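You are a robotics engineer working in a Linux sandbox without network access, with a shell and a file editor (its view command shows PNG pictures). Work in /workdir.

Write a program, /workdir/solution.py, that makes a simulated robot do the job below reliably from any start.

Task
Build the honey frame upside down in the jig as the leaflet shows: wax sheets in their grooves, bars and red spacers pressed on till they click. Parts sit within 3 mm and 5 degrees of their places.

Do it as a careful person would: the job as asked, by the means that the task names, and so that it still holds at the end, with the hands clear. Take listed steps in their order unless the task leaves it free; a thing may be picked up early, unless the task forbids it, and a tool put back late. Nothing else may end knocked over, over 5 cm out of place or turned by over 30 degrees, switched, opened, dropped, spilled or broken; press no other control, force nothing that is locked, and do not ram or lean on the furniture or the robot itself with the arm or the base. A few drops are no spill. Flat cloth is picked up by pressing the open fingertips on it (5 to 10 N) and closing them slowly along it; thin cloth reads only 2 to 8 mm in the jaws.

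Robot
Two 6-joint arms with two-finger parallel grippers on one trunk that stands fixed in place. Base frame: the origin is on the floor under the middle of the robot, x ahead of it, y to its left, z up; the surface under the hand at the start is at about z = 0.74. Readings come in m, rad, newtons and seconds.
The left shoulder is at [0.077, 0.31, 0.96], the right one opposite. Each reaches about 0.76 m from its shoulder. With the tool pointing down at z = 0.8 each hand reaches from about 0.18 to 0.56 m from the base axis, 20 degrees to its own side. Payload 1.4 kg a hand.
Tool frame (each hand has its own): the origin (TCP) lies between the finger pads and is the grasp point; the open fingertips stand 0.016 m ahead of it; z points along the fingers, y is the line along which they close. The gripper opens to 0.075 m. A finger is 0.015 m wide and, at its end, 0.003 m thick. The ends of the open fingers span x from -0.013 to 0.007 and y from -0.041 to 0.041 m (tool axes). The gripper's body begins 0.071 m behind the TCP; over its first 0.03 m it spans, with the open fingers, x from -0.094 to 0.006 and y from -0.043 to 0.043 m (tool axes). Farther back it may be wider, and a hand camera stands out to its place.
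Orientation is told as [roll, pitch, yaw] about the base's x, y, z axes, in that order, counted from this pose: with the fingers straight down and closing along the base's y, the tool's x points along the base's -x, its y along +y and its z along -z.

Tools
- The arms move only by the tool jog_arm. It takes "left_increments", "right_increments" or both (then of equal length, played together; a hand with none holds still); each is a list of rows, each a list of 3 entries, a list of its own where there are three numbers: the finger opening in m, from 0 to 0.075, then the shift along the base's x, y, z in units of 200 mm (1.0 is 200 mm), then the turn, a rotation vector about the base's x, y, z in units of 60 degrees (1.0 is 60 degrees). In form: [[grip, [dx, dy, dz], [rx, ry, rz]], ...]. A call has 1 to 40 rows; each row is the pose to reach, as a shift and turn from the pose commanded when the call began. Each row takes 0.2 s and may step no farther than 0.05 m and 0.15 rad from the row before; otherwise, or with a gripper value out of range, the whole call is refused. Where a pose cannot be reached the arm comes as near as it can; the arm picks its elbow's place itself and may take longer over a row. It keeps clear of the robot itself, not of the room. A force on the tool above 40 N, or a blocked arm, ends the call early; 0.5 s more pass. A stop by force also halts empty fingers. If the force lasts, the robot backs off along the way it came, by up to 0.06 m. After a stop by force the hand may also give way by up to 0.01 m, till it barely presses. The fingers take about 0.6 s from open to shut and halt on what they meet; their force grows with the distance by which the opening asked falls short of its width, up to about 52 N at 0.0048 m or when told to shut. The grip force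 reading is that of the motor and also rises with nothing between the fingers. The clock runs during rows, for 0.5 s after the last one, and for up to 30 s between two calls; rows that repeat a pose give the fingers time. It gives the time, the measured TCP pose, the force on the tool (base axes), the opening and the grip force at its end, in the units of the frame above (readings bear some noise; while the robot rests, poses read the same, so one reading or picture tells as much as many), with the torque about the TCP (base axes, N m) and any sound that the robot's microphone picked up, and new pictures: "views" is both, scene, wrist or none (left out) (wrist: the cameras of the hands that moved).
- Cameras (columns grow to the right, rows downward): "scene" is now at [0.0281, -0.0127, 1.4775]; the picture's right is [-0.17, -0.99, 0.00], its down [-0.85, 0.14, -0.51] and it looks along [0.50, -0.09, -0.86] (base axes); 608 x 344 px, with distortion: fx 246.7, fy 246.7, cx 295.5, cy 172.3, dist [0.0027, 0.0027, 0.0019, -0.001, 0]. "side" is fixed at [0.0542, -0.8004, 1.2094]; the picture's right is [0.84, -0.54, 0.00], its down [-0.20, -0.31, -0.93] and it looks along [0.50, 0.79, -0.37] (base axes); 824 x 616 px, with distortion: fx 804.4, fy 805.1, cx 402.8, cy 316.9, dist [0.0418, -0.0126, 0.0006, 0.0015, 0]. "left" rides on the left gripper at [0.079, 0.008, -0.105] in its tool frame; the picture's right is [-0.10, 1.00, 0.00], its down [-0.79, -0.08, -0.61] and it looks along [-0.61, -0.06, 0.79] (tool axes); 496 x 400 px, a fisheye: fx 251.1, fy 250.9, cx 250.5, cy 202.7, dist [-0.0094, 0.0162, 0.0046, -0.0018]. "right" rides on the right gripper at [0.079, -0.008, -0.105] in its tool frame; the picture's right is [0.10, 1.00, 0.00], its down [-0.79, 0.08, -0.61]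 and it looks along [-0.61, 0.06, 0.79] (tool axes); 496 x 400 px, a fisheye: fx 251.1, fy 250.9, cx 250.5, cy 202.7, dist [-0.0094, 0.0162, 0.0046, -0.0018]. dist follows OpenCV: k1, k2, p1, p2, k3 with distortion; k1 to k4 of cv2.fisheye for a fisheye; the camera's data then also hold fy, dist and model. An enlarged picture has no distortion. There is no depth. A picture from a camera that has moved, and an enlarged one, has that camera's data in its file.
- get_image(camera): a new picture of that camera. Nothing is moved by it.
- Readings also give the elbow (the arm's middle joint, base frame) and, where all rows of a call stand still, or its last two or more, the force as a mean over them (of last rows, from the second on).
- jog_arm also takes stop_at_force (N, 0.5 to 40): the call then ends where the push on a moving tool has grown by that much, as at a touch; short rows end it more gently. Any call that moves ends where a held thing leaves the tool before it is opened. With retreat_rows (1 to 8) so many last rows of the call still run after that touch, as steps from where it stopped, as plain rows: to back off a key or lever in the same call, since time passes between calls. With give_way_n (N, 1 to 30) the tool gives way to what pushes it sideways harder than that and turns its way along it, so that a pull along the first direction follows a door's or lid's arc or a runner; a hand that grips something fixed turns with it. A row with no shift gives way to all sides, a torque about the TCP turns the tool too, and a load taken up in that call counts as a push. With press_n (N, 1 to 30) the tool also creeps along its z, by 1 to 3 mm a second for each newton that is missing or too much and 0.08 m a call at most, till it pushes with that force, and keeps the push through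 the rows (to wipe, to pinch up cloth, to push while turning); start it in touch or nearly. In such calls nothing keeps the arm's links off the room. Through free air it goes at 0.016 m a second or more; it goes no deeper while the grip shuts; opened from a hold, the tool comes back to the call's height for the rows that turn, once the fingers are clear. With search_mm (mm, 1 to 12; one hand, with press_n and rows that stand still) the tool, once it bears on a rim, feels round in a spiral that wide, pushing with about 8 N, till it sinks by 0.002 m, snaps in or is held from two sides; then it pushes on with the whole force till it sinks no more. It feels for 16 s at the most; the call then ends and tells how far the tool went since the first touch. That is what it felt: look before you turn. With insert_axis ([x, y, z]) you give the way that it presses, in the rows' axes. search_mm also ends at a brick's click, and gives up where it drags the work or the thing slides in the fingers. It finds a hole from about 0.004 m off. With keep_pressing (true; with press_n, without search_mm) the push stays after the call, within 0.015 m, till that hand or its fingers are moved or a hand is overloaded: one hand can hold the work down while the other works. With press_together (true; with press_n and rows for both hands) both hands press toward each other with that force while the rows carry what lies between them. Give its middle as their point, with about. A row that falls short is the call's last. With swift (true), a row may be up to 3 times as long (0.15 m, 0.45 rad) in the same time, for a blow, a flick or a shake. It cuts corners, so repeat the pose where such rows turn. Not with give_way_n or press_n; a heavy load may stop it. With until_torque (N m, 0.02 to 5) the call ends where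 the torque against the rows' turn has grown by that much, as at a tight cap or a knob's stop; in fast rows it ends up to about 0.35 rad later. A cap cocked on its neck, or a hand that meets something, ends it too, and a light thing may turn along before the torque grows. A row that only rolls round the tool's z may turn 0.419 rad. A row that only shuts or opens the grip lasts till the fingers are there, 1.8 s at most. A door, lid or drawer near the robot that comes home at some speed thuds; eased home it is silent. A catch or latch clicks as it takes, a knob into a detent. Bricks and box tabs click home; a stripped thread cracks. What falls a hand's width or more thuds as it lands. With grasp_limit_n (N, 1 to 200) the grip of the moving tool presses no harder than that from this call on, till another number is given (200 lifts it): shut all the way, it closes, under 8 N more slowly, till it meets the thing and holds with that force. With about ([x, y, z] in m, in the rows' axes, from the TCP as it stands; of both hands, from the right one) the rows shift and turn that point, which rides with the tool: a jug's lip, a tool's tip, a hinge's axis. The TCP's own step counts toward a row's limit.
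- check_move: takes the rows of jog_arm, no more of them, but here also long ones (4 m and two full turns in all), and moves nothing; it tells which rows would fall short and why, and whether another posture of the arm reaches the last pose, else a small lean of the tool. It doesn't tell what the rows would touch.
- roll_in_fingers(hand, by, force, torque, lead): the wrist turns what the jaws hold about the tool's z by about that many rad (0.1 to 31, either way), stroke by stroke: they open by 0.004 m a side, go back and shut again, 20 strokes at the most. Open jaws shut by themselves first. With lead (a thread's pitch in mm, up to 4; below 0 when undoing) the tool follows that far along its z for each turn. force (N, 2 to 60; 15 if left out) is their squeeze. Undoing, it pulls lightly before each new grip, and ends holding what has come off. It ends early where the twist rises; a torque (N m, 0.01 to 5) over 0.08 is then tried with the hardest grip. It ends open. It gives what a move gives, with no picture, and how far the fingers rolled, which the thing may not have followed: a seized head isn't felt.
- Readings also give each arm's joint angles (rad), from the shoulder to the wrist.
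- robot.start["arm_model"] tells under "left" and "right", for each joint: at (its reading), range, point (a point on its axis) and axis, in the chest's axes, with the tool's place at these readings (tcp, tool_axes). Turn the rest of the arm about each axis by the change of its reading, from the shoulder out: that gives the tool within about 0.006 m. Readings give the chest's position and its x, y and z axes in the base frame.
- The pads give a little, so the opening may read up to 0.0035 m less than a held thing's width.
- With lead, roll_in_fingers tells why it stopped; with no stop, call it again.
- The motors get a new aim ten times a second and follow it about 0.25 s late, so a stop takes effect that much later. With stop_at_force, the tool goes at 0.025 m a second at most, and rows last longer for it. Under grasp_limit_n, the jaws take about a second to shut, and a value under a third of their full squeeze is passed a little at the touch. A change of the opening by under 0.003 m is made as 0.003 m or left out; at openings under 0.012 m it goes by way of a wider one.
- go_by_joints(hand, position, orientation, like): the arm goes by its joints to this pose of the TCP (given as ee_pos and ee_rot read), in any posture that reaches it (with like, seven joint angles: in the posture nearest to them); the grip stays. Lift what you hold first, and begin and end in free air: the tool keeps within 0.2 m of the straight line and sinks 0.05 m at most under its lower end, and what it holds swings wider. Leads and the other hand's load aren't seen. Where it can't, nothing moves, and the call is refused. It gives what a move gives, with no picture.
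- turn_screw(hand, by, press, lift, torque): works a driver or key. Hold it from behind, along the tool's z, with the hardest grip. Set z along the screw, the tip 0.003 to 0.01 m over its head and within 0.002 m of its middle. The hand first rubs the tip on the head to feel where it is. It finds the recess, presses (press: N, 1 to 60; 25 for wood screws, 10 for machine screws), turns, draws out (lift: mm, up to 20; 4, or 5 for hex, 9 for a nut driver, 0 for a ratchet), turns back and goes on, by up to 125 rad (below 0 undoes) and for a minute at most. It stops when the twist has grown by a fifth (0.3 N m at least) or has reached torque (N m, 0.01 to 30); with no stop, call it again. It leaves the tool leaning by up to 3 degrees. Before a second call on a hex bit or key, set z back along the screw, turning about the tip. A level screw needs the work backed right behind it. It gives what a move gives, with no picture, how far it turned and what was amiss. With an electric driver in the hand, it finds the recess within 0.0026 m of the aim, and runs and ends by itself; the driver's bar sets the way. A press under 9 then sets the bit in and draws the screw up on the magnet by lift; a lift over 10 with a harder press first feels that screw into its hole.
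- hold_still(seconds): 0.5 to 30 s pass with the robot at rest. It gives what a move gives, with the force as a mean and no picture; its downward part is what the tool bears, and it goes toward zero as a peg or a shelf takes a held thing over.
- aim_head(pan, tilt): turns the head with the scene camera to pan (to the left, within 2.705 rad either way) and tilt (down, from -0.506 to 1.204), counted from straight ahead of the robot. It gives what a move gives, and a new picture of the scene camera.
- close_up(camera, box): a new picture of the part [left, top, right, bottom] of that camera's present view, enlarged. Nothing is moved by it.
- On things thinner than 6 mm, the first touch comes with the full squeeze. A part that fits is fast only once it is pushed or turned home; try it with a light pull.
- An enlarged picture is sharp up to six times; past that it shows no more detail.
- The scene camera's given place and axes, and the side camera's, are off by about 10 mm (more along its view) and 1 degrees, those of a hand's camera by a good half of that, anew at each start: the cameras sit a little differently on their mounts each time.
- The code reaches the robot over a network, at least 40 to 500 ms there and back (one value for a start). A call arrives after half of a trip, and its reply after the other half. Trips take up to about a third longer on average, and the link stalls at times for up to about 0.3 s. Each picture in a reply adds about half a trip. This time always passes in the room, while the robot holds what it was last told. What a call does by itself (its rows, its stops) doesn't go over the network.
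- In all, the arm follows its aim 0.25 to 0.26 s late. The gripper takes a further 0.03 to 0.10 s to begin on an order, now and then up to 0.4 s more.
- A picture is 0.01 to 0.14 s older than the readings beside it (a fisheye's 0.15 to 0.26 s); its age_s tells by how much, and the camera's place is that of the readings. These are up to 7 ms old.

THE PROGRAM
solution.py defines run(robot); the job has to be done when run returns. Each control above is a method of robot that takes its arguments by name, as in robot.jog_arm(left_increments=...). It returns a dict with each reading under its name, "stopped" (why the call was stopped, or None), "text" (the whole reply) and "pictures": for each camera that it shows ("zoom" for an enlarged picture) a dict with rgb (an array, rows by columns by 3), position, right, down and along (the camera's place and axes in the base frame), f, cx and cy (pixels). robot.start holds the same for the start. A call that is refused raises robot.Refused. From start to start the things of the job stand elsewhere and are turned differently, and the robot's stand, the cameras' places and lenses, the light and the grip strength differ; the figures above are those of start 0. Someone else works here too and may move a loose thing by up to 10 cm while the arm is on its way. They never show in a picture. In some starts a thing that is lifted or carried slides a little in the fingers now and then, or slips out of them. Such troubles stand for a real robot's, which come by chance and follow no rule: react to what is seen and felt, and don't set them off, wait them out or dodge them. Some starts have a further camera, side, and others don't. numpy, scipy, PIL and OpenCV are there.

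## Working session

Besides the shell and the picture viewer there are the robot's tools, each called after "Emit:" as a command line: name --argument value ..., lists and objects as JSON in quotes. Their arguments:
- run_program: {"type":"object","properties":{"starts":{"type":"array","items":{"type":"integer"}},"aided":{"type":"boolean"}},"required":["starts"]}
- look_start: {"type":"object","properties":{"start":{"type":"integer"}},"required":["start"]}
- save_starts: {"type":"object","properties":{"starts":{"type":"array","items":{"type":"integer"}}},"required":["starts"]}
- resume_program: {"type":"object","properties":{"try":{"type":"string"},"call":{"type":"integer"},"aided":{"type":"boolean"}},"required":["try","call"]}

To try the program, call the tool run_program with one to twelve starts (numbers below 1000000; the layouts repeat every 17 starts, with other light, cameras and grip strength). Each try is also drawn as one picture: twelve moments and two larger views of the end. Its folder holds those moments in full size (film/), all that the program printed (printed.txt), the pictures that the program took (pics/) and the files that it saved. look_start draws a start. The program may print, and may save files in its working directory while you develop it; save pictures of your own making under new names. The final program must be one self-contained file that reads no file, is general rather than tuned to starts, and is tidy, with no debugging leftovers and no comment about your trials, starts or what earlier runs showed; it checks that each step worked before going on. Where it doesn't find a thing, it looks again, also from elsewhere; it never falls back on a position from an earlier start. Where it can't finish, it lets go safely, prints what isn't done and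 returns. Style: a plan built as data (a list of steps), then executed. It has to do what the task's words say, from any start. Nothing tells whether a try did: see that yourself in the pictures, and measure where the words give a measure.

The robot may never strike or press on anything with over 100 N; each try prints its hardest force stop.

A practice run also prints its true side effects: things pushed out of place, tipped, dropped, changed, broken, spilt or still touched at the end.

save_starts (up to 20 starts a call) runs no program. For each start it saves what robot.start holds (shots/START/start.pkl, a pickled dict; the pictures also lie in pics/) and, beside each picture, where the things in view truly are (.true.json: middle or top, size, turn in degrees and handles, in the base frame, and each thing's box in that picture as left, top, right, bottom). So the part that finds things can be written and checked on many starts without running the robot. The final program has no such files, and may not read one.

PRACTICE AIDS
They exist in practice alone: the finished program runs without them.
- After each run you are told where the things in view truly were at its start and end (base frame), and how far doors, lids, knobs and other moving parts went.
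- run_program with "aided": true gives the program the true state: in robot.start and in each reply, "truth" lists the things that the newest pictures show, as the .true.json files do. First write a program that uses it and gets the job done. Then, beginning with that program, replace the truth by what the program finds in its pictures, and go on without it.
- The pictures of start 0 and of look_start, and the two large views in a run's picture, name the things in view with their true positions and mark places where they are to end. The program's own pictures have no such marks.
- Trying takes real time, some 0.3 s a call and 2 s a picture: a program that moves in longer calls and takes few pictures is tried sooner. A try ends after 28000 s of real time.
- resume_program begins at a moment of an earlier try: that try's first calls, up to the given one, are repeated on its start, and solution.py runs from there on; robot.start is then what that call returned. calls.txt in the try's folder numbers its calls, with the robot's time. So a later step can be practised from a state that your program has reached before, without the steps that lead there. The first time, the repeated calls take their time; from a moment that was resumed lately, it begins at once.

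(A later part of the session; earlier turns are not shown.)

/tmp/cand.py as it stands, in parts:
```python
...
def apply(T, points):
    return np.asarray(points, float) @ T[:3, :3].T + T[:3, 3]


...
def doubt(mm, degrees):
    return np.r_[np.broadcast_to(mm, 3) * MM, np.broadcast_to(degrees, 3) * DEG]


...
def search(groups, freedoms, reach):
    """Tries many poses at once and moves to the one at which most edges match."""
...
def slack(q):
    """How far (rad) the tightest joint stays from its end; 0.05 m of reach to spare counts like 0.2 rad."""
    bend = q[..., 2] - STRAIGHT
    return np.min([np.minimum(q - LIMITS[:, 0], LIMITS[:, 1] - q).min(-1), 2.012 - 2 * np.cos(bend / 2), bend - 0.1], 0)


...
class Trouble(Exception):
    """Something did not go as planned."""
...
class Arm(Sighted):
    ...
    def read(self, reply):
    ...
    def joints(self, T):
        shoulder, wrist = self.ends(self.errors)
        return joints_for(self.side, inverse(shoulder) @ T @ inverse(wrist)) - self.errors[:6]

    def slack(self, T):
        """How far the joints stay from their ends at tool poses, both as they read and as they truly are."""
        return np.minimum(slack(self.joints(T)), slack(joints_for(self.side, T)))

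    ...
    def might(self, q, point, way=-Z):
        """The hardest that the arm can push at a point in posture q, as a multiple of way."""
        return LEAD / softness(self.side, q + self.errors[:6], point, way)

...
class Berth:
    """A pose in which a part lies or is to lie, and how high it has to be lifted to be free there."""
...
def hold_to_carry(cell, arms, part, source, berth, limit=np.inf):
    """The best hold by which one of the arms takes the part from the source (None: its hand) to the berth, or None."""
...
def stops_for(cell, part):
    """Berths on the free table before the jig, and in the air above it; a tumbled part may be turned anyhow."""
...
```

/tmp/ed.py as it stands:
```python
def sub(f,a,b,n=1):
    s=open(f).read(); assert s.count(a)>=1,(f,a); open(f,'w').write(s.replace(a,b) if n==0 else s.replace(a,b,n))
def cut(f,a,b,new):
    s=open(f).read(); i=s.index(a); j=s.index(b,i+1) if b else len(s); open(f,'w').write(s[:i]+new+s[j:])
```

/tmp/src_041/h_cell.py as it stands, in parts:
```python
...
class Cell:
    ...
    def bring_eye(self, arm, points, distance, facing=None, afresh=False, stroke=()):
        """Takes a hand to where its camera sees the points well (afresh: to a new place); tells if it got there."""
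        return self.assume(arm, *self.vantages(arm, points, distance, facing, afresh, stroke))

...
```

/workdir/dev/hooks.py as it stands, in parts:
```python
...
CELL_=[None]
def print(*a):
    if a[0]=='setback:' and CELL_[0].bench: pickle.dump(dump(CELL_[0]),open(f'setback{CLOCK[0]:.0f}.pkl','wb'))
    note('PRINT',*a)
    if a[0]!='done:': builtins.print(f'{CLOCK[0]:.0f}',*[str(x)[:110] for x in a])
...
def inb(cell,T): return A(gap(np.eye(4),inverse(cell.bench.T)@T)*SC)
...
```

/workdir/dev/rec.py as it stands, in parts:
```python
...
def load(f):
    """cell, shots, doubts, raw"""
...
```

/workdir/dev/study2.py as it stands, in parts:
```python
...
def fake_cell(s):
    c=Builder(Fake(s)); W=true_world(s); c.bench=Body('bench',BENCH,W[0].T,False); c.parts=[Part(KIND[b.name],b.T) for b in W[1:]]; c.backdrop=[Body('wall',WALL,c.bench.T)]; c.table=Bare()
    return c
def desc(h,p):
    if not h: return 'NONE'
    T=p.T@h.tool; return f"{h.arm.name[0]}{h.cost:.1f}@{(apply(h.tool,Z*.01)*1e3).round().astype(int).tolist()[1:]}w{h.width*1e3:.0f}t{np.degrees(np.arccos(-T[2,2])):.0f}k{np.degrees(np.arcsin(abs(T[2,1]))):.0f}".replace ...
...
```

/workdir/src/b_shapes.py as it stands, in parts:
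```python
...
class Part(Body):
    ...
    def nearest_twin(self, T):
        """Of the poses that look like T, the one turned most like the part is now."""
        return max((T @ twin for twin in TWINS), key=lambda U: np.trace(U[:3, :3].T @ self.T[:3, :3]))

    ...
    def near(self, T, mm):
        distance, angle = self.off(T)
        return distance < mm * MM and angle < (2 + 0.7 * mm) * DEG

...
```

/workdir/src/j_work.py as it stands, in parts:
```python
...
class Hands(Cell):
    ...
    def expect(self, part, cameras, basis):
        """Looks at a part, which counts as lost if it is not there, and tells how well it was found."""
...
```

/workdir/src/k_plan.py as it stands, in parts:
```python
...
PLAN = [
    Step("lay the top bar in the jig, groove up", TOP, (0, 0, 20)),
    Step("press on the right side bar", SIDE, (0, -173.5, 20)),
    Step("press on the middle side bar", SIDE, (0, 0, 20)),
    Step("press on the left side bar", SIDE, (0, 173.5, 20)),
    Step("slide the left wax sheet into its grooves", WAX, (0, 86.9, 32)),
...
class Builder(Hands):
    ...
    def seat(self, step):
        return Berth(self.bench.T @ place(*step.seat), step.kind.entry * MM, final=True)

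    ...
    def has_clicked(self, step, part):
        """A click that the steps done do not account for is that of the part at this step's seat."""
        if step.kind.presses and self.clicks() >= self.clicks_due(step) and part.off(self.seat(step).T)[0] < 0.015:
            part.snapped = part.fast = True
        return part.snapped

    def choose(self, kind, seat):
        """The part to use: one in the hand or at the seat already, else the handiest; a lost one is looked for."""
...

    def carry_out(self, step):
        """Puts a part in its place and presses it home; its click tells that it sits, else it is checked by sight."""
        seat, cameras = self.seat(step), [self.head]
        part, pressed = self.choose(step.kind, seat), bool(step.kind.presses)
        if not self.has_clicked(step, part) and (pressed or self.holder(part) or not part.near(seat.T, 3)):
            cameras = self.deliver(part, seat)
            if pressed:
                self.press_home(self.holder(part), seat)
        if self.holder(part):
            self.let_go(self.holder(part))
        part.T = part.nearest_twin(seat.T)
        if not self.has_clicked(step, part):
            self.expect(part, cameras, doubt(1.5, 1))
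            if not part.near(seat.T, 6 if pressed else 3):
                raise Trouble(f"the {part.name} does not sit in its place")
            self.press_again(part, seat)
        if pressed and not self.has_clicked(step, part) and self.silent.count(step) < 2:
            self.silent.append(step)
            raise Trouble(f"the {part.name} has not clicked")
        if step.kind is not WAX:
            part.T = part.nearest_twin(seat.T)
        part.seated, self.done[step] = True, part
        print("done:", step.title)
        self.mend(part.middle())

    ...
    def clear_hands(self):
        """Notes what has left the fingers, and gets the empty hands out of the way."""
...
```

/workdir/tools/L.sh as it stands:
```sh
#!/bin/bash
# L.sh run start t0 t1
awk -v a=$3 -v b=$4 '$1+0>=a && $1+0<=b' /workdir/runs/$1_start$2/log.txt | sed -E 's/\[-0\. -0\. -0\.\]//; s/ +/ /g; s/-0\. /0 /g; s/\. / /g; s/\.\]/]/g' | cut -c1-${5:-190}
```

```bash
cd /workdir; tools/L.sh 054 209 840 1075 165 | grep -v " off \| aim_here\|jaws . 15\|travel\|route" | cut -c1-165 | head -70
```

```text
 842.9 >> 4.70 times; it has an f, cx and cy of its own
 842.9 >> 4.70 times; it has an f, cx and cy of its own
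 855.8 slide r [-1 1.5 1.4 0 0 0.2] miss1.8 w15.1 F[-5 -2.5 -1.7]
 862.9 v001 s:0.70/313 d0.5 | side bar 0.66 0.70/67 [-4.1 -172.3 22.9 -0.1 -9.2 179.1] mv5.1 f9 t0.4 stray side bar 8
 862.9 v002 s:0.58/398 d0.8 | side bar 0.60 0.65/49 [0.5 0.7 20.1 -0.3 0.1 179.9] mv0.9 f3 t0.2
 862.9 v003 s:0.70/312 d0.8 | side bar 0.64 0.67/66 [-4.2 -172 23.3 -0.2 -9.3 179.1] mv5.6 f9 t0.4 stray side bar 8
 862.9 ### press side bar [0 0 0] r0.32@[0,0,100] w22 t5 k0
 872.5 v004 r:0.67/255 d6.4 s:0.66/293 d0.1 | side bar 0.43 0.49/131 [-3.7 -172.2 21.2 0.3 -9.5 179.5] mv2.1 f16 t1.3 stray right 3
 878.9 steady r [0.2 -0.2 0.5 0 0 0.1] miss0.4 w44.1 F[1.4 -0.3 1.7] sag [1 0 1 -1 0 -1] 6s
 878.9 v005 r:0.64/244 d0.4 s:0.67/262 d0.3 | side bar 0.42 0.48/106 [-4.3 -172.2 22.3 1 -9.6 179.6] mv1.2 f12 t0.9 stray side bar 3
 884.7 slide r [-0.7 1.5 -0.6 0.1 -0.2 0.1] miss1.7 w44.1 F[0.7 0.2 2 ]
 892.7 steady r [-0.1 -0.2 1.3 0 0 0 ] miss0.5 w44.1 F[-0.8 0 -0.1] sag [-1 -1 -1 -5 2 -1] 8s
 894.9 jaws r 0 w21.3 F[-0.6 -0.4 0.2] 37.3
 894.9 == grasp done 
 894.9 v006 r:0.61/163 d2.1 s:0.66/246 d0.2 | side bar 0.28 0.37/57 [-4.2 -172.3 22 1.1 -9.4 179.7] mv0.3 f24 t2.3
 902.3 part [-2.3 -171.8 21.4 0.7 -0.4 180 ] [0 0 -1] w21.2 F[3.1 1.2 1.6]
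 904.6 part [-1 -173.3 21.5 0.6 -0.3 180 ] w21.2 F[-1.2 0.3 0.1]
 906.6 slide r [-0.3 0.9 -2.1 0.3 0.2 0 ] miss1.8 w21.2 F[-1.8 -1 4.3] push 7
 908.7 slide r [-0.5 1.5 -3.3 0.4 0.3 0 ] miss2.8 w21.1 F[-1 -1.1 9 ] push 13
 911.0 slide r [-0.4 2 -4.5 0.5 0.4 0 ] miss3.5 w21.1 F[2.5 1.2 14.4] push 17
 913.6 slide r [0.1 1.9 -5.9 0.7 0.6 0 ] miss3.9 w21.1 F[-3 -1 16] push 21
 916.2 >> heard: snap
 916.2 slide r [-0.5 3.3 -7.8 0.9 0.7 0.1] miss5.9 w21.1 F[-3 -2.1 21.3] push 26
 919.7 == press done clicks 3 
 921.4 jaws r 35 w35.1 F[-0.1 -0.3 -0.2] 0.1
 925.6 slide r [1.6 1.8 -1.1 0.3 -0.4 0 ] miss2.5 w35.1 F[2.5 2.1 2 ]
 925.6 == let_go done 
 925.6 v007 s:0.68/364 d2.2 | wax sheet 0.86 0.93/47 [0.6 87 32.2 0.2 0.1 0.2] mv0.3 f3 t0.2
 925.6 ##### wax sheet SEAT [0 -86.9 32 0 0 0 ] r0.08@[0,0,88] w2 t50 k0 t0.1
 929.3 slide r [2.5 1.9 -3.8 0.3 -0.4 -0.3] miss3.4 w24.4 F[3.1 2.4 1.1]
 934.9 v008 r:0.74/144 d3.5 s:0.68/354 d0.3 | wax sheet 0.64 0.68/63 [-1 -86 34.2 0.7 -0.2 0.6] mv2.6 f4 t0.4
 940.5 steady r [-0.4 0 0.4 -0.1 0.3 -0.1] miss0.4 w24.4 F[0.1 0 -0.4] sag [-1 0 1 -6 2 1] 6s
 944.0 slide r [0.9 1.1 1.1 0.1 0.2 -0.1] miss1.5 w24.4 F[0.7 -0.1 2.2]
 947.9 steady r [-0.5 0.2 -1.6 0 0.1 -0.1] miss0.7 w24.4 F[-0.8 0.3 -0.3] sag [-1 -1 -2 -2 2 3] 4s
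 950.0 >> heard: pop, pop
 950.0 jaws r 0 w1.0 F[-1.2 -0.4 -0.1] 50.3
 950.0 == grasp done 
 957.3 >> heard: snap
 957.3 slide r [2.7 -0.5 -1.9 0.1 -0.1 0.1] miss2.9 w1.0 F[-1.1 -0.5 -0.4]
 957.3 v009 r:0.88/64 d4.6 s:0.72/342 d0.8 | wax sheet 0.83 0.89/62 [2.6 -89.4 171.3 0.2 -0.4 1.2] mv3.2 f4 t0.4
 957.3 == lift done purchase 36.8 
 961.5 slide r [0 0.6 -0.2 -0.1 0.1 0 ] miss0.5 w1.0 F[-0.8 -0.7 -0.7]
 969.5 v010 l:0.63/195 d4.7 r:0.89/67 d1.5 s:0.68/199 d0.2 | wax sheet 0.59 0.80/48 [1.2 -89.2 183.3 -0.4 0.3 0.1] mv1.6 f5 t0.5
 975.6 steady r [0.4 0.5 -2.5 -0.1 0.1 0 ] miss0.9 w1.0 F[0.5 0.6 0 ] sag [-1 -2 -3 0 3 1] 6s
 975.6 v011 l:0.66/234 d0.6 r:0.87/64 d0.9 s:0.70/250 d0.1 | wax sheet 0.59 0.84/49 [-0.6 -86.6 163.3 -0.1 0.2 0.1] mv1.2 f5 t0.5
 980.4 part [-1.4 -87.6 158.6 -0.1 -0.1 -0.1] w1.0 F[-0.4 -0.4 0 ]
 982.9 part [-1.1 -87.3 148.9 -0.1 0.4 0.2] w1.0 F[-1.2 -1 -1.8]
 985.4 part [0.7 -87.5 146.5 0 -0.3 -0.1] w1.0 F[1 0 0.6]
 988.0 part [-1.7 -87.8 138.9 -0.2 0.5 0.1] w1.0 F[-6.3 -1.2 -3 ]
 988.0 v012 l:0.71/247 d0.8 r:0.74/89 d1.8 s:0.69/246 d0.7 | wax sheet 0.61 0.77/64 [-1.4 -89 139.2 -0.3 0.8 0.4] mv1.3 f5 t0.5
 993.1 part [2.4 -88.3 133.9 0 -0.1 -0.2] w1.0 F[-0.2 -0.1 -1.5]
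 996.3 part [-1.8 -88.6 109.9 -0.2 0.2 -0.2] w1.0 F[4 2 0.4]
 996.3 v013 l:0.69/275 d1.7 r:0.48/111 d1.9 s:0.67/250 d1.1 | wax sheet 0.78 0.87/57 [-1.1 -90.1 109.3 -0.2 0.3 -0.1] mv1.7 f15 t1.7
1003.0 part [-2 -87.8 85 -0.5 0.6 -0.2] w1.0 F[-2.2 -0.8 -0.7]
1003.0 v014 l:0.68/284 d0.8 r:0.46/115 d4.0 s:0.71/248 d0.4 | wax sheet 0.51 0.79/51 [-2.3 -90.3 86.2 -0.6 0.8 -0.4] mv2.8 f25 t2.9
1010.8 part [-1.1 -87.6 60 -0.4 0.4 -0.1] w1.0 F[-1.3 0.2 -0.7]
1010.8 v015 l:0.68/286 d1.1 r:0.43/101 d4.8 s:0.62/210 d0.4 | wax sheet 0.41 0.58/31 [-2.5 -91.6 62.5 -0.5 -0.2 -0.3] mv5.0 f30 t3.5 stray right 3
1019.6 part [-1.4 -88.4 40.2 -0.3 0.5 -0.3] w1.0 F[3.1 -0.4 0.6]
1022.1 part [-1.3 -87.6 35.2 0 0.2 -0.2] w1.0 F[1.6 0.2 2.3]
1024.5 part [-0.2 -88.5 35.1 0 0.1 -0.2] w1.0 F[3.1 -0.1 1.3]
1026.7 part [-0.9 -88.3 34.6 -0.1 0.2 -0.2] [0 0 -1.2] w1.0 F[-0.7 -1.3 1.2]
1029.0 part [-1.5 -87.7 33.7 -0.1 0.2 0 ] [0 0 -2.4] w1.0 F[0.7 -1.9 3.4]
1029.0 == put done purchase 34.5 
1035.0 slide r [1.2 2.2 1.5 0.3 -0.2 0.2] miss2.5 w15.1 F[-3.9 -0.4 -0.9]
1035.0 == let_go done 
1035.0 v016 l:0.62/267 d1.2 r:0.46/121 d3.1 s:0.62/207 d0.4 | wax sheet 0.49 0.67/77 [-1.8 -85.6 36 -0.5 -0.1 -0.4] mv4.5 f25 t2.8 stray wax sheet 3
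1035.0 PRINT setback: the wax sheet does not sit in its place
1044.7 slide l [-1.1 0.6 -0.2 0.2 0.2 0 ] miss1.3 w15.0 F[-1.3 1.4 -1.2]
1054.6 slide r [2.4 0.4 1.5 0.1 -0.2 0.1] miss2.5 w15.1 F[2.1 0.8 0.2]
1061.7 v017 s:0.66/315 d1.8 | side bar 0.36 0.50/65 [-2.3 -171 20.7 -2.9 10 -179.4] mv3.5 f9 t0.5 stray side bar 8
```

```bash
cd /workdir; tools/L.sh 048 215 714 790 175 | grep " v0\|####" | head; for f in runs/0[34]*_start*/log.txt; do grep -B1 "wax sheet does not sit" $f | grep " v[0-9]" | sed -E 's/ +/ /g' | sed "s#^#${f:5:13} #" | cut -c1-190; done; python3 - <<'E'
import glob,re,numpy as np
R=[]
for f in glob.glob('/workdir/runs/04[028]*_start*/log.txt'):
    L=open(f).read().splitlines()
    for i,l in enumerate(L):
        if 'done: slide' in l:
            m=re.search(r'wax sheet ([\d.]+) \S+ \[([^\]]*)\]',L[i-1])
            if m: v=np.array(m.group(2).split(),float); R.append([float(m.group(1)),v[0],abs(v[1])-86.9,v[2]-32])
R=np.array(R); print(len(R)); print(np.percentile(R,[0,5,25,50,75,95,100],axis=0).round(2))
E
```

```text
 714.2 v040 l:0.75/284 d2.6 r:0.76/145 d1.2 s:0.79/189 d0.5 | wax sheet 0.33 0.47/86 [-2.5 -81.2 36.3 0.2 3.8 -178.2] mv7.5 f15 t1.8 stray wax sheet 8
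 738.5 v041 s:0.80/340 d1.0 | side bar 0.67 0.74/65 [0.4 -173.5 20.1 -0.1 -0.2 -0.4] mv0.4 f3 t0.2
 738.5 v042 s:0.76/375 d1.1 | wax sheet 0.65 0.73/32 [0.1 86.8 32.2 -0.4 0.2 179.9] mv0.2 f3 t0.2
 738.5 ##### wax sheet SEAT [0 -86.9 32 0 0 0 ] r1.11@[0,-60,88] w2 t20 k0 t3.5
 748.4 v043 r:0.68/182 d2.2 s:0.74/349 d0.5 | wax sheet 0.51 0.57/90 [-4.9 -80.6 40.8 0.8 0.6 -179.8] mv5.1 f12 t1.3
 753.5 v044 r:0.70/161 d0.9 s:0.73/326 d0.3 | wax sheet 0.28 0.52/72 [-5 -78.4 41 0.7 1.4 -179.5] mv2.2 f12 t1.1
 774.4 v045 r:0.79/91 d0.8 s:0.81/315 d0.6 | wax sheet 0.68 0.80/43 [-4.7 -86.1 171.9 1.8 0.7 -178.7] mv8.5 f4 t0.4
 790.0 v046 l:0.84/142 d3.6 r:0.79/71 d0.5 s:0.90/196 d0.2 | wax sheet 0.75 0.84/38 [-25.3 -88.8 182.9 -0.6 0.7 180 ] mv4.3 f5 t0.5
048_start209/  841.4 v043 l:0.66/216 d2.3 r:0.52/139 d6.0 s:0.59/236 d0.9 | wax sheet 0.61 0.64/83 [-0.8 -86.9 36.6 -0.1 -0.5 -0. ] mv4.7 f20 t2.4 stray left 3 stray right 3
048_start215/  714.2 v040 l:0.75/284 d2.6 r:0.76/145 d1.2 s:0.79/189 d0.5 | wax sheet 0.33 0.47/86 [-2.5 -81.2 36.3 0.2 3.8 -178.2] mv7.5 f15 t1.8 stray wax sheet 8
71
[[ 0.36 -0.4  -1.   -0.9 ]
 [ 0.52 -0.2  -0.45 -0.3 ]
 [ 0.57  0.   -0.1  -0.2 ]
 [ 0.63  0.1   0.1   0.  ]
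 [ 0.67  0.2   0.25  0.1 ]
 [ 0.72  0.55  0.4   0.25]
 [ 0.78  2.1   2.2   0.4 ]]
```

```bash
cd /workdir/runs/048_start215; python3 - <<'E'
from PIL import Image
ims=[Image.open(f'v0{k}.jpg') for k in (39,40)]
W=1500
ims=[i.resize((W,int(i.size[1]*W/i.size[0]))) for i in ims]
o=Image.new('RGB',(W,sum(i.size[1] for i in ims)))
y=0
for i in ims: o.paste(i,(0,y)); y+=i.size[1]
o.save('/tmp/a.png')
E
```

```text
(no output)
```

View /tmp/a.png

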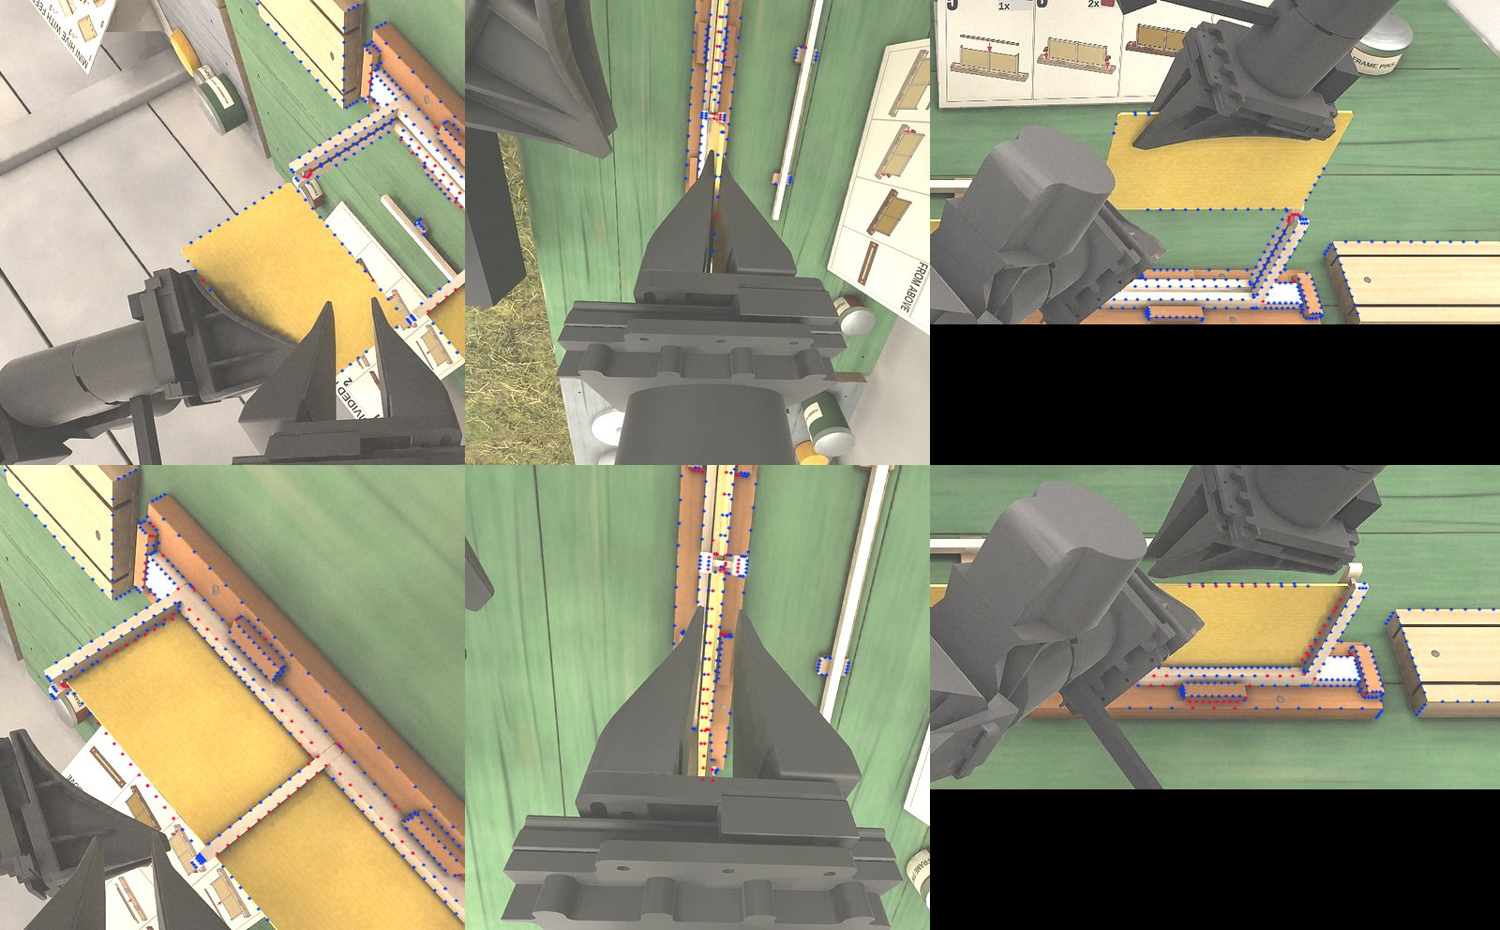

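```bash
cd /workdir; sed -n '/def bring_eye/,/def table_view/p' src/h_cell.py | head -24; sed -n '/^class Part/,/def middle/p' src/b_shapes.py; cd src; python3 - <<'E'
exec(open('/tmp/ed.py').read())
sub('k_plan.py','''        if not self.has_clicked(step, part):
            self.expect(part, cameras, doubt(1.5, 1))
            if not part.near(seat.T, 6 if pressed else 3):
                raise Trouble(f"the {part.name} does not sit in its place")
''','''        if not self.has_clicked(step, part):
            if not (self.sits(part, seat, cameras) or self.sits(part, seat, self.fresh_eyes(part, seat))):
                raise Trouble(f"the {part.name} does not sit in its place")
''')
sub('k_plan.py','''        part.T = part.nearest_twin(seat.T)
        if not self.has_clicked(step, part):
''','''        part.T = part.nearest_twin(seat.T)
        if not self.has_clicked(step, part):
''')
sub('k_plan.py','''    def carry_out(self, step):
''','''    def sits(self, part, seat, cameras):
        """Whether the cameras see the part at its seat, or near enough to be pressed into it."""
        part.T = part.nearest_twin(seat.T)
        self.expect(part, cameras, doubt(1.5, 1))
        return part.near(seat.T, 6 if part.kind.presses else 3)

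    def fresh_eyes(self, seat_of):
        pass

    def carry_out(self, step):
''')
cut('k_plan.py','    def fresh_eyes(','    def carry_out(','''    def fresh_eyes(self, part, seat):
        """Clears the view of a seat and gives the cameras for a second opinion on the part in it."""
        self.clear_hands()
        for arm in sorted(self.arms, key=lambda arm: -arm.side * seat.T[1, 3]):
            if self.bring_eye(arm, apply(seat.T, part.rim), 0.2):
                return [arm, self.head]
        return [self.head]

''')
E
cd ..; grep -n " 714.2 s" runs/048_start215/calls.txt
cat > solution.py <<'E'
exec(open('/workdir/dev/rec.py').read()); exec(open('/workdir/dev/hooks.py').read())
def run(robot):
    c,sh,db,raw=load('/workdir/runs/048_start215/v040.pkl'); c.robot=robot; CELL_[0]=c
    for x in [c.head]+c.arms: x.robot=robot
    for a in c.arms: a.read(robot.start)
    part=list(db)[0]; seat=c.seat(PLAN[5])
    builtins.print(c.sits(part,seat,[*c.arms,c.head]),inb(c,part.T))
    for k in range(2): builtins.print(c.sits(part,seat,c.fresh_eyes(part,seat)),inb(c,part.T))
    builtins.print(c.sits(part,seat,[c.head]),inb(c,part.T))
E
```

```text
    def bring_eye(self, arm, points, distance, facing=None, afresh=False, stroke=()):
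        """Takes a hand to where its camera sees the points well (afresh: to a new place); tells if it got there."""
        return self.assume(arm, *self.vantages(arm, points, distance, facing, afresh, stroke))

    # ------------------------------------------------------------ getting to know the place

    def find_lens(self, arm):
        """Works out how the hand's camera sits from how it sees the fingers."""
        shots = []
        for opening in (WIDE_OPEN, 0.02):
            arm.set_opening(opening)
            hand = [Body(body.name, body.pieces, body.T) for body in arm.carried()]
            shots.append((arm.enlarged((110, 120, 390, 400)), hand))
        freedom = Freedom([view for view, _ in shots], arm.eye()[:3, 3], turned(arm.T, doubt((6, 4, 7), 0.5)))
        for reach, widths in ((70, (4, 3)), (10, (2.5, 1.5)), (7, (1.2, 0.9, 0.8))):
            groups = [group for view, hand in shots for group in edge_groups([view], hand[:2], hand)]
            for group in groups:
                group.measure(reach)
            if reach > 10:
                search(groups, [freedom], reach)
            settle(groups, [freedom], widths)
        arm.lens = inverse(arm.T) @ freedom.motion @ arm.eye()

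    def table_view(self):
class Part(Body):
    def __init__(self, kind, T):
        super().__init__(kind.name, kind.pieces, T)
        self.kind = kind
        self.centre, self.size = sum(self.bounds) / 2, self.bounds[1] - self.bounds[0]
        self.radius = np.linalg.norm(self.size) / 2
        self.lost = self.seated = False
        self.snapped = self.fast = False    # whether it has clicked, and whether it stayed home when the push was over
        self.source = None    # where it was last taken up
        self.tried = []       # each arm that has gone for it, with the tool's pose
        self.mirages = []     # poses in which it seemed to lie but was not found from near by
        low, high = self.bounds
        self.long = high[1] > 0.15
        self.spots = self.centre + np.outer((-1, 1, 0) if self.long else (0,), Y) * (high[1] - 0.03)
        steps = [np.linspace(a, b, int((b - a) / 0.012) + 2) for a, b in zip(low, high)]
        self.rim = np.array([p for k in range(3) for p in itertools.product(
            *[steps[i] if i == k else (low[i], high[i]) for i in range(3)])])
        self.feet = np.array(list(itertools.product((low[0], high[0]), (low[1], high[1]), (low[2],))))

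    def loose(self, mm):
        """The doubt about its pose where it lies flat or stands in its rack, give or take some mm."""
        if self.kind is RED:
            return doubt((mm, mm, 0), (0, 0, min(3 * mm, 20)))
        along = self.T[:2, np.argmax(self.size * (np.abs(self.T[2, :3]) < 0.7))]
        heading = pose(R=turn(Z * np.arctan2(-along[0], along[1])))
        if self.kind is BOTTOM:
            return turned(heading, doubt((mm, 2 * mm, 3), (1, 0.5, 0.3 * mm)))
        return turned(heading, doubt((mm, 2 * mm, 0.3), (0.1, 0.3, min(0.06 * mm / self.radius, mm))))

    def balls(self, T):
        return np.c_[apply(T, self.rim), np.zeros(len(self.rim))]

    def middle(self):
324:324 714.2 s jog_arm
```

Emit:
resume_program --try "048_start215" --call 324

```text
start 215: the program ran to its end; ended at 758 s after 22 calls; force stops 0; side effects: none; picture: runs/055_start215/film.png
truly, at the start (base frame, m): grooved top bar middle [0.564, -0.143, 0.748], turned -91.0 degrees; wax foundation sheet middle [0.451, -0.485, 0.804], turned -90.0 degrees; wax foundation sheet middle [0.509, -0.485, 0.804], turned -90.0 degrees; side bar middle [0.54, 0.255, 0.816], turned -90.0 degrees; side bar middle [0.54, 0.205, 0.816], turned -90.0 degrees; side bar middle [0.54, 0.155, 0.816], turned -90.0 degrees; thin bottom bar middle [0.605, -0.13, 0.755], turned -90.0 degrees; frame spacer middle [0.372, 0.227, 0.747], turned -88.0 degrees; frame spacer middle [0.619, 0.088, 0.747], turned -113.0 degrees
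truly, at the end (base frame, m): grooved top bar middle [0.465, -0.13, 0.768], turned -90.0 degrees; wax foundation sheet middle [0.465, -0.043, 0.83], turned 90.0 degrees; wax foundation sheet middle [0.465, -0.217, 0.83], turned 90.0 degrees; side bar middle [0.466, 0.044, 0.83], turned -91.0 degrees; side bar middle [0.465, -0.13, 0.83], turned -90.0 degrees; side bar middle [0.465, -0.303, 0.83], turned -91.0 degrees; thin bottom bar middle [0.605, -0.13, 0.755], turned -90.0 degrees; frame spacer middle [0.372, 0.227, 0.747], turned -88.0 degrees; frame spacer middle [0.619, 0.088, 0.747], turned -113.0 degrees
False [-1.4 -84.9 34.7 0.1 5.4 -177.3]
True [0.3 -86.9 32.3 -0.2 -0.1 180. ]
True [0.4 -86.9 32. 0. -0. 179.9]
True [0.2 -86.8 32.2 0. -0.1 179.9]
```

```bash
cd /workdir; for a in "222 1012 1040" "239 988 1015"; do tools/L.sh 048 $a 130 | grep "push\|heard\|press"; echo; done; grep -h "### press\|heard.*\(snap\|pop\)\|stopped\|stops" runs/048_start{222,239,205}/log.txt | awk '$1>900' | sed -E 's/ +/ /g' | cut -c1-90 | tr '\n' ';'; echo; grep -n "##### spacer" runs/048_start{205,222,239}/log.txt | sed -E 's/ +/ /g' | cut -c15-130
```

```text
1022.5 slide l [-1.8 1 -2.7 0.5 1.1 0.7] miss2.8 w36.5 F[1.6 -0.3 5.9] push 7
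1024.9 slide l [-3.4 1 -5.2 0.8 1.9 1.1] miss4.8 w36.5 F[1.1 -0.4 9.3] push 13
1027.2 slide l [-3.4 1.9 -6.4 0.9 2.4 1.7] miss5.6 w36.5 F[4.5 -2.4 12.3] push 17
1029.8 slide l [-6.2 2.3 -9.2 1.2 3.2 1.7] miss8.7 w36.5 F[4.1 -1.2 15.2] push 21
1033.6 >> heard: snap
1033.6 slide l [-7.3 2.1 -10.2 1.2 3.2 2 ] miss9.8 w36.5 F[4.4 -1.9 14.7] push 21
1037.9 >> heard: pop
1037.9 == press done clicks 4 

1000.1 slide l [-1.3 0.9 -3.4 0.5 1 0.7] miss2.4 w36.4 F[-0.3 -0.3 5.8] push 7
1002.6 slide l [-2.2 1.6 -5 0.9 1.5 0.9] miss3.9 w36.4 F[3.4 -0.7 9.9] push 13
1005.2 slide l [-2.3 2.3 -6.6 1 2 1.6] miss5.0 w36.4 F[4.5 -0.4 12.9] push 17
1008.0 >> heard: snap
1008.0 slide l [-4.5 3.8 -10.1 1.5 2.7 2 ] miss8.2 w36.4 F[3.2 -1.4 16.2] push 22
1012.5 >> heard: pop
1012.5 == press done clicks 4 

 920.6 >> heard: snap;1033.6 >> heard: snap;1037.9 >> heard: pop;1041.9 ### press spacer [0. 0. 14.8] poke l0.74@[-1,-2,22] w0 t15 k10;1083.0 ### press spacer [0. 0. 10.] l2.40@[0,0,12] w37 t30 k1;1120.4 >> heard: snap;1314.8 >> heard: snap;1008.0 >> heard: snap;1012.5 >> heard: pop;1016.8 ### press spacer [0. 0. 14.8] poke l0.72@[-1,-2,22] w0 t15 k10;1053.8 >> stopped in row 5 (left hand): the force on the tool passed its limit at 40 N (th;1061.0 ### press spacer [0. 0. 10.] l2.30@[0,0,12] w37 t25 k1;1098.5 >> heard: snap;1303.7 >> heard: snap;1006.8 >> heard: snap;1270.0 >> heard: snap;1402.2 >> heard: snap;
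205/log.txt:364:1014.1 ##### spacer SEAT [0. 190.3 20.4 0. 0. 0. ] l1.15@[0,0,12] w37 t30 k0 t5.6
205/log.txt:384:1053.2 ##### spacer via [-90. 60. 0. 0. 0. 120.] l0.03@[0,0,10] w20 t30 k0 t47.6
205/log.txt:414:1148.1 ##### spacer SEAT [0. 190.3 20.4 0. 0. 0. ] l1.10@[0,0,12] w37 t35 k0 t4.8
205/log.txt:460:1279.2 ##### spacer SEAT [0. -190.3 20.4 0. 0. 0. ] r0.60@[0,0,12] w37 t30 k0 t0.3
222/log.txt:384: 927.6 ##### spacer SEAT [0. 190.3 20.4 0. 0. 0. ] l1.28@[0,0,12] w37 t30 k0 t5.8
222/log.txt:475:1128.7 ##### spacer via [-90. 60. 0. 0. 0. 30.] l0.03@[0,0,10] w20 t30 k0 t8.9
222/log.txt:505:1195.0 ##### spacer SEAT [-0. -190.3 20.4 0. 0. 0. ] r0.30@[0,0,12] w37 t35 k0 t0.4
239/log.txt:344: 901.0 ##### spacer SEAT [0. 190.3 20.4 0. 0. 0. ] l1.25@[0,0,12] w37 t30 k0 t6.1
239/log.txt:434:1106.9 ##### spacer via [-90. 60. 0. 0. 0. 30.] l0.03@[0,0,10] w20 t25 k0 t8.5
239/log.txt:465:1179.6 ##### spacer SEAT [0. -190.3 20.4 0. 0. 0. ] r0.29@[0,0,12] w37 t35 k0 t0.4
```

```bash
cd /workdir; for r in 033 036 037 040 042 048; do echo == $r; python3 /tmp/pstat.py $r 2>/dev/null | head -6 | cut -d'F' -f1 | tr '\n' ';'; echo; done; for r in 033 036 037 040 042 048; do python3 /tmp/pstat.py $r 2>/dev/null | tail -n +7; done | grep -v "^first" | cut -c1-110
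```

```text
== 033
first l 84 snap 75 pop 4 ;first r 79 snap 77 pop 1 ;regrip l 5 snap 4 pop 1 ;regrip r 3 snap 1 pop 0 ;poke l 14 snap 5 pop 0 ;poke r 5 snap 2 pop 0 ;
== 036
first l 71 snap 63 pop 4 ;first r 66 snap 64 pop 1 ;regrip l 3 snap 3 pop 0 ;regrip r 1 snap 1 pop 0 ;poke l 11 snap 4 pop 0 ;poke r 3 snap 2 pop 0 ;
== 037
first l 59 snap 51 pop 4 ;first r 54 snap 52 pop 1 ;regrip l 3 snap 3 pop 0 ;regrip r 1 snap 1 pop 0 ;poke l 11 snap 4 pop 0 ;poke r 3 snap 2 pop 0 ;
== 040
first l 39 snap 33 pop 4 ;first r 35 snap 34 pop 1 ;regrip l 3 snap 3 pop 0 ;regrip r 1 snap 1 pop 0 ;poke l 9 snap 2 pop 0 ;poke r 2 snap 1 pop 0 ;
== 042
first l 27 snap 22 pop 3 ;first r 23 snap 22 pop 1 ;regrip l 2 snap 2 pop 0 ;regrip r 1 snap 1 pop 0 ;poke l 7 snap 1 pop 0 ;poke r 2 snap 1 pop 0 ;
== 048
first l 11 snap 11 pop 2 ;first r 11 snap 10 pop 0 ;regrip l 2 snap 2 pop 0 ;regrip r 0 snap 0 pop 0 ;poke l 2 snap 0 pop 0 ;poke r 1 snap 1 pop 0 ;
poke ----  033_start52 L1 l0.69@[-1,-2,22] w0 t15 k9 29 26.2 [-9.5, 2.6, -10.1]
regrip SNAP pop 033_start52 L1 l1.82@[0,0,12] w37 t30 k0 23 17.3 [-6.2, 1.9, -10.7]
poke ----  033_start52 L1 l0.71@[-2,-3,22] w0 t15 k0 30 25.8 [-4.1, 1.5, -10.0]
regrip ----  033_start52 L1 l2.18@[0,0,12] w37 t25 k1 23 17.2 [-5.6, 2.1, -10.1]
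poke ----  033_start52 L1 r0.59@[-1,2,22] w0 t15 k9 30 26.3 [0.1, -2.2, -4.6]
regrip ----  033_start52 L1 r0.58@[0,0,12] w37 t35 k0 29 25.6 [-2.2, -1.7, -6.0]
poke ----  033_start52 L1 r0.59@[-1,2,21] w0 t15 k15 30 26.8 [-1.6, -1.7, -5.3]
regrip ----  033_start52 L1 r1.08@[0,0,13] w37 t35 k0 28 25.2 [-1.1, -3.0, -5.3]
poke SNAP  033_start52 L1 l0.73@[-2,-3,22] w0 t25 k21 25 18.5 [-1.9, 0.5, -8.5]
poke SNAP  037_start105 L3 l0.65@[1,3,22] w0 t15 k10 21 17.5 [-1.1, 1.2, -4.7]
poke SNAP  037_start118 L16 l0.65@[-1,-2,22] w0 t15 k10 30 25.5 [-3.3, 3.0, -8.5]
poke SNAP  037_start133 L14 r0.53@[1,-2,22] w0 t15 k10 25 22.7 [-0.3, -1.2, -5.0]
poke SNAP  040_start151 L15 l0.60@[1,3,22] w0 t25 k25 17 15.5 [-0.6, 1.9, -3.3]
poke ----  040_start154 L1 l0.65@[-2,-2,22] w0 t15 k5 30 28.0 [-5.5, 1.7, -9.5]
regrip SNAP  040_start154 L1 l1.33@[0,0,12] w37 t25 k0 21 13.7 [-3.5, 2.2, -8.7]
poke SNAP  042_start183 L13 l0.61@[-1,-2,22] w0 t15 k10 30 25.6 [-2.4, 2.5, -5.4]
poke ----  042_start188 L1 l0.80@[-1,-3,22] w0 t15 k5 26 22.4 [-15.0, 19.1, -15.4]
poke ----  042_start188 L1 l0.82@[-1,-3,22] w0 t15 k10 27 21.9 [-15.4, 2.2, -9.9]
poke ----  042_start188 L1 l0.86@[-2,-3,22] w0 t25 k21 25 21.0 [-8.9, 3.1, -8.4]
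poke ----  042_start188 L1 l0.95@[-2,-4,22] w0 t35 k22 26 19.0 [-14.4, 12.6, -14.0]
poke ----  042_start188 L1 r0.63@[-1,2,22] w0 t15 k10 30 29.4 [-5.2, -2.9, -5.8]
regrip SNAP  042_start188 L1 r0.58@[0,0,12] w37 t30 k1 17 14.2 [-0.9, -1.7, -4.1]
poke SNAP  048_start212 L8 r0.53@[2,-3,22] w0 t25 k21 21 15.0 [-1.3, 0.1, -5.6]
poke ----  048_start222 L1 l0.74@[-1,-2,22] w0 t15 k10 28 22.4 [-6.6, 1.8, -10.4]
regrip SNAP  048_start222 L1 l2.40@[0,0,12] w37 t30 k1 24 16.7 [-4.1, 3.2, -10.0]
poke ----  048_start239 L1 l0.72@[-1,-2,22] w0 t15 k10 29 23.0 [-9.7, 6.2, -10.0]
regrip SNAP  048_start239 L1 l2.30@[0,0,12] w37 t25 k1 22 16.6 [-5.1, 3.5, -10.3]
poke SNAP  037_start105 L3 l0.65@[1,3,22] w0 t15 k10 21 17.5 [-1.1, 1.2, -4.7]
poke SNAP  037_start118 L16 l0.65@[-1,-2,22] w0 t15 k10 30 25.5 [-3.3, 3.0, -8.5]
poke SNAP  037_start133 L14 r0.53@[1,-2,22] w0 t15 k10 25 22.7 [-0.3, -1.2, -5.0]
poke SNAP  040_start151 L15 l0.60@[1,3,22] w0 t25 k25 17 15.5 [-0.6, 1.9, -3.3]
poke ----  040_start154 L1 l0.65@[-2,-2,22] w0 t15 k5 30 28.0 [-5.5, 1.7, -9.5]
regrip SNAP  040_start154 L1 l1.33@[0,0,12] w37 t25 k0 21 13.7 [-3.5, 2.2, -8.7]
poke SNAP  042_start183 L13 l0.61@[-1,-2,22] w0 t15 k10 30 25.6 [-2.4, 2.5, -5.4]
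poke ----  042_start188 L1 l0.80@[-1,-3,22] w0 t15 k5 26 22.4 [-15.0, 19.1, -15.4]
poke ----  042_start188 L1 l0.82@[-1,-3,22] w0 t15 k10 27 21.9 [-15.4, 2.2, -9.9]
poke ----  042_start188 L1 l0.86@[-2,-3,22] w0 t25 k21 25 21.0 [-8.9, 3.1, -8.4]
poke ----  042_start188 L1 l0.95@[-2,-4,22] w0 t35 k22 26 19.0 [-14.4, 12.6, -14.0]
poke ----  042_start188 L1 r0.63@[-1,2,22] w0 t15 k10 30 29.4 [-5.2, -2.9, -5.8]
regrip SNAP  042_start188 L1 r0.58@[0,0,12] w37 t30 k1 17 14.2 [-0.9, -1.7, -4.1]
poke SNAP  048_start212 L8 r0.53@[2,-3,22] w0 t25 k21 21 15.0 [-1.3, 0.1, -5.6]
poke ----  048_start222 L1 l0.74@[-1,-2,22] w0 t15 k10 28 22.4 [-6.6, 1.8, -10.4]
regrip SNAP  048_start222 L1 l2.40@[0,0,12] w37 t30 k1 24 16.7 [-4.1, 3.2, -10.0]
poke ----  048_start239 L1 l0.72@[-1,-2,22] w0 t15 k10 29 23.0 [-9.7, 6.2, -10.0]
regrip SNAP  048_start239 L1 l2.30@[0,0,12] w37 t25 k1 22 16.6 [-5.1, 3.5, -10.3]
poke SNAP  037_start105 L3 l0.65@[1,3,22] w0 t15 k10 21 17.5 [-1.1, 1.2, -4.7]
poke SNAP  037_start118 L16 l0.65@[-1,-2,22] w0 t15 k10 30 25.5 [-3.3, 3.0, -8.5]
poke SNAP  037_start133 L14 r0.53@[1,-2,22] w0 t15 k10 25 22.7 [-0.3, -1.2, -5.0]
poke SNAP  040_start151 L15 l0.60@[1,3,22] w0 t25 k25 17 15.5 [-0.6, 1.9, -3.3]
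poke ----  040_start154 L1 l0.65@[-2,-2,22] w0 t15 k5 30 28.0 [-5.5, 1.7, -9.5]
regrip SNAP  040_start154 L1 l1.33@[0,0,12] w37 t25 k0 21 13.7 [-3.5, 2.2, -8.7]
poke SNAP  042_start183 L13 l0.61@[-1,-2,22] w0 t15 k10 30 25.6 [-2.4, 2.5, -5.4]
poke ----  042_start188 L1 l0.80@[-1,-3,22] w0 t15 k5 26 22.4 [-15.0, 19.1, -15.4]
poke ----  042_start188 L1 l0.82@[-1,-3,22] w0 t15 k10 27 21.9 [-15.4, 2.2, -9.9]
poke ----  042_start188 L1 l0.86@[-2,-3,22] w0 t25 k21 25 21.0 [-8.9, 3.1, -8.4]
poke ----  042_start188 L1 l0.95@[-2,-4,22] w0 t35 k22 26 19.0 [-14.4, 12.6, -14.0]
poke ----  042_start188 L1 r0.63@[-1,2,22] w0 t15 k10 30 29.4 [-5.2, -2.9, -5.8]
regrip SNAP  042_start188 L1 r0.58@[0,0,12] w37 t30 k1 17 14.2 [-0.9, -1.7, -4.1]
poke SNAP  048_start212 L8 r0.53@[2,-3,22] w0 t25 k21 21 15.0 [-1.3, 0.1, -5.6]
poke ----  048_start222 L1 l0.74@[-1,-2,22] w0 t15 k10 28 22.4 [-6.6, 1.8, -10.4]
regrip SNAP  048_start222 L1 l2.40@[0,0,12] w37 t30 k1 24 16.7 [-4.1, 3.2, -10.0]
poke ----  048_start239 L1 l0.72@[-1,-2,22] w0 t15 k10 29 23.0 [-9.7, 6.2, -10.0]
regrip SNAP  048_start239 L1 l2.30@[0,0,12] w37 t25 k1 22 16.6 [-5.1, 3.5, -10.3]
poke SNAP  040_start151 L15 l0.60@[1,3,22] w0 t25 k25 17 15.5 [-0.6, 1.9, -3.3]
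poke ----  040_start154 L1 l0.65@[-2,-2,22] w0 t15 k5 30 28.0 [-5.5, 1.7, -9.5]
regrip SNAP  040_start154 L1 l1.33@[0,0,12] w37 t25 k0 21 13.7 [-3.5, 2.2, -8.7]
poke SNAP  042_start183 L13 l0.61@[-1,-2,22] w0 t15 k10 30 25.6 [-2.4, 2.5, -5.4]
poke ----  042_start188 L1 l0.80@[-1,-3,22] w0 t15 k5 26 22.4 [-15.0, 19.1, -15.4]
poke ----  042_start188 L1 l0.82@[-1,-3,22] w0 t15 k10 27 21.9 [-15.4, 2.2, -9.9]
poke ----  042_start188 L1 l0.86@[-2,-3,22] w0 t25 k21 25 21.0 [-8.9, 3.1, -8.4]
poke ----  042_start188 L1 l0.95@[-2,-4,22] w0 t35 k22 26 19.0 [-14.4, 12.6, -14.0]
poke ----  042_start188 L1 r0.63@[-1,2,22] w0 t15 k10 30 29.4 [-5.2, -2.9, -5.8]
regrip SNAP  042_start188 L1 r0.58@[0,0,12] w37 t30 k1 17 14.2 [-0.9, -1.7, -4.1]
poke SNAP  048_start212 L8 r0.53@[2,-3,22] w0 t25 k21 21 15.0 [-1.3, 0.1, -5.6]
poke ----  048_start222 L1 l0.74@[-1,-2,22] w0 t15 k10 28 22.4 [-6.6, 1.8, -10.4]
regrip SNAP  048_start222 L1 l2.40@[0,0,12] w37 t30 k1 24 16.7 [-4.1, 3.2, -10.0]
poke ----  048_start239 L1 l0.72@[-1,-2,22] w0 t15 k10 29 23.0 [-9.7, 6.2, -10.0]
regrip SNAP  048_start239 L1 l2.30@[0,0,12] w37 t25 k1 22 16.6 [-5.1, 3.5, -10.3]
poke SNAP  042_start183 L13 l0.61@[-1,-2,22] w0 t15 k10 30 25.6 [-2.4, 2.5, -5.4]
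poke ----  042_start188 L1 l0.80@[-1,-3,22] w0 t15 k5 26 22.4 [-15.0, 19.1, -15.4]
poke ----  042_start188 L1 l0.82@[-1,-3,22] w0 t15 k10 27 21.9 [-15.4, 2.2, -9.9]
poke ----  042_start188 L1 l0.86@[-2,-3,22] w0 t25 k21 25 21.0 [-8.9, 3.1, -8.4]
poke ----  042_start188 L1 l0.95@[-2,-4,22] w0 t35 k22 26 19.0 [-14.4, 12.6, -14.0]
poke ----  042_start188 L1 r0.63@[-1,2,22] w0 t15 k10 30 29.4 [-5.2, -2.9, -5.8]
regrip SNAP  042_start188 L1 r0.58@[0,0,12] w37 t30 k1 17 14.2 [-0.9, -1.7, -4.1]
poke SNAP  048_start212 L8 r0.53@[2,-3,22] w0 t25 k21 21 15.0 [-1.3, 0.1, -5.6]
poke ----  048_start222 L1 l0.74@[-1,-2,22] w0 t15 k10 28 22.4 [-6.6, 1.8, -10.4]
regrip SNAP  048_start222 L1 l2.40@[0,0,12] w37 t30 k1 24 16.7 [-4.1, 3.2, -10.0]
poke ----  048_start239 L1 l0.72@[-1,-2,22] w0 t15 k10 29 23.0 [-9.7, 6.2, -10.0]
regrip SNAP  048_start239 L1 l2.30@[0,0,12] w37 t25 k1 22 16.6 [-5.1, 3.5, -10.3]
poke SNAP  048_start212 L8 r0.53@[2,-3,22] w0 t25 k21 21 15.0 [-1.3, 0.1, -5.6]
poke ----  048_start222 L1 l0.74@[-1,-2,22] w0 t15 k10 28 22.4 [-6.6, 1.8, -10.4]
regrip SNAP  048_start222 L1 l2.40@[0,0,12] w37 t30 k1 24 16.7 [-4.1, 3.2, -10.0]
poke ----  048_start239 L1 l0.72@[-1,-2,22] w0 t15 k10 29 23.0 [-9.7, 6.2, -10.0]
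regrip SNAP  048_start239 L1 l2.30@[0,0,12] w37 t25 k1 22 16.6 [-5.1, 3.5, -10.3]
```

```bash
cd /workdir; cat > /tmp/l1.py <<'E'
exec(open('/workdir/dev/study2.py').read().split("if __name__")[0])
for s in (1,11,14):
    c=fake_cell(s)
    for step in PLAN[:7]:
        seat=c.seat(step); p=c.choose(step.kind,seat); p.T=seat.T; p.seated=True
    seat=c.seat(PLAN[7]); p=c.choose(RED,seat); src=Berth(p.T,.01)
    def info(h,T):
        if not h: return 'NONE'
        U=max((seat.T@tw@h.tool for tw in TWINS),key=lambda U:h.arm.slack(U)); q=h.arm.joints(U)
        pp=Part(RED,T); return f"{desc(h,pp)} slack {h.arm.slack(U):.2f} might {h.arm.might(q,apply(U,Z*PAD)):.0f} camx {U[:3,0].round(1)} q {q}"
    for a in c.arms:
        print(s,'direct',info(hold_to_carry(c,[a],p,src,seat),p.T))
        best=(None,None)
        for st in stops_for(c,p):
            h=hold_to_carry(c,[a],p,st,seat,best[0].cost if best[0] else 3)
            if h: best=(h,st)
        print(s,'via',best[0] and info(best[0],best[1].T))
E
timeout 550 python3 /tmp/l1.py
```

```text
1 direct l0.8@[0,12]w37t30 slack 0.30 might 24 camx [-0.  -0.9  0.5] q [-0.16  0.81  0.14 -1.04 -0.52  1.75]
1 via l0.8@[0,12]w37t30 slack 0.30 might 24 camx [ 0.  -0.9  0.5] q [-0.16  0.81  0.14 -1.04 -0.52  1.75]
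1 direct NONE
1 via None
11 direct l1.4@[0,12]w37t35 slack 0.18 might 21 camx [ 0.  -0.8  0.6] q [-0.25  0.85  0.13 -1.15 -0.59  1.87]
11 via l1.4@[0,12]w37t35 slack 0.18 might 21 camx [ 0.  -0.8  0.6] q [-0.25  0.85  0.13 -1.15 -0.59  1.87]
11 direct NONE
11 via None
14 direct l1.6@[0,12]w37t25 slack 0.07 might 22 camx [ 0.2 -0.9  0.4] q [-0.2   0.72  0.26 -1.15 -0.4   1.98]
14 via l0.8@[0,12]w37t30 slack 0.30 might 24 camx [ 0.  -0.9  0.5] q [-0.16  0.81  0.14 -1.04 -0.52  1.75]
14 direct NONE
14 via None
```

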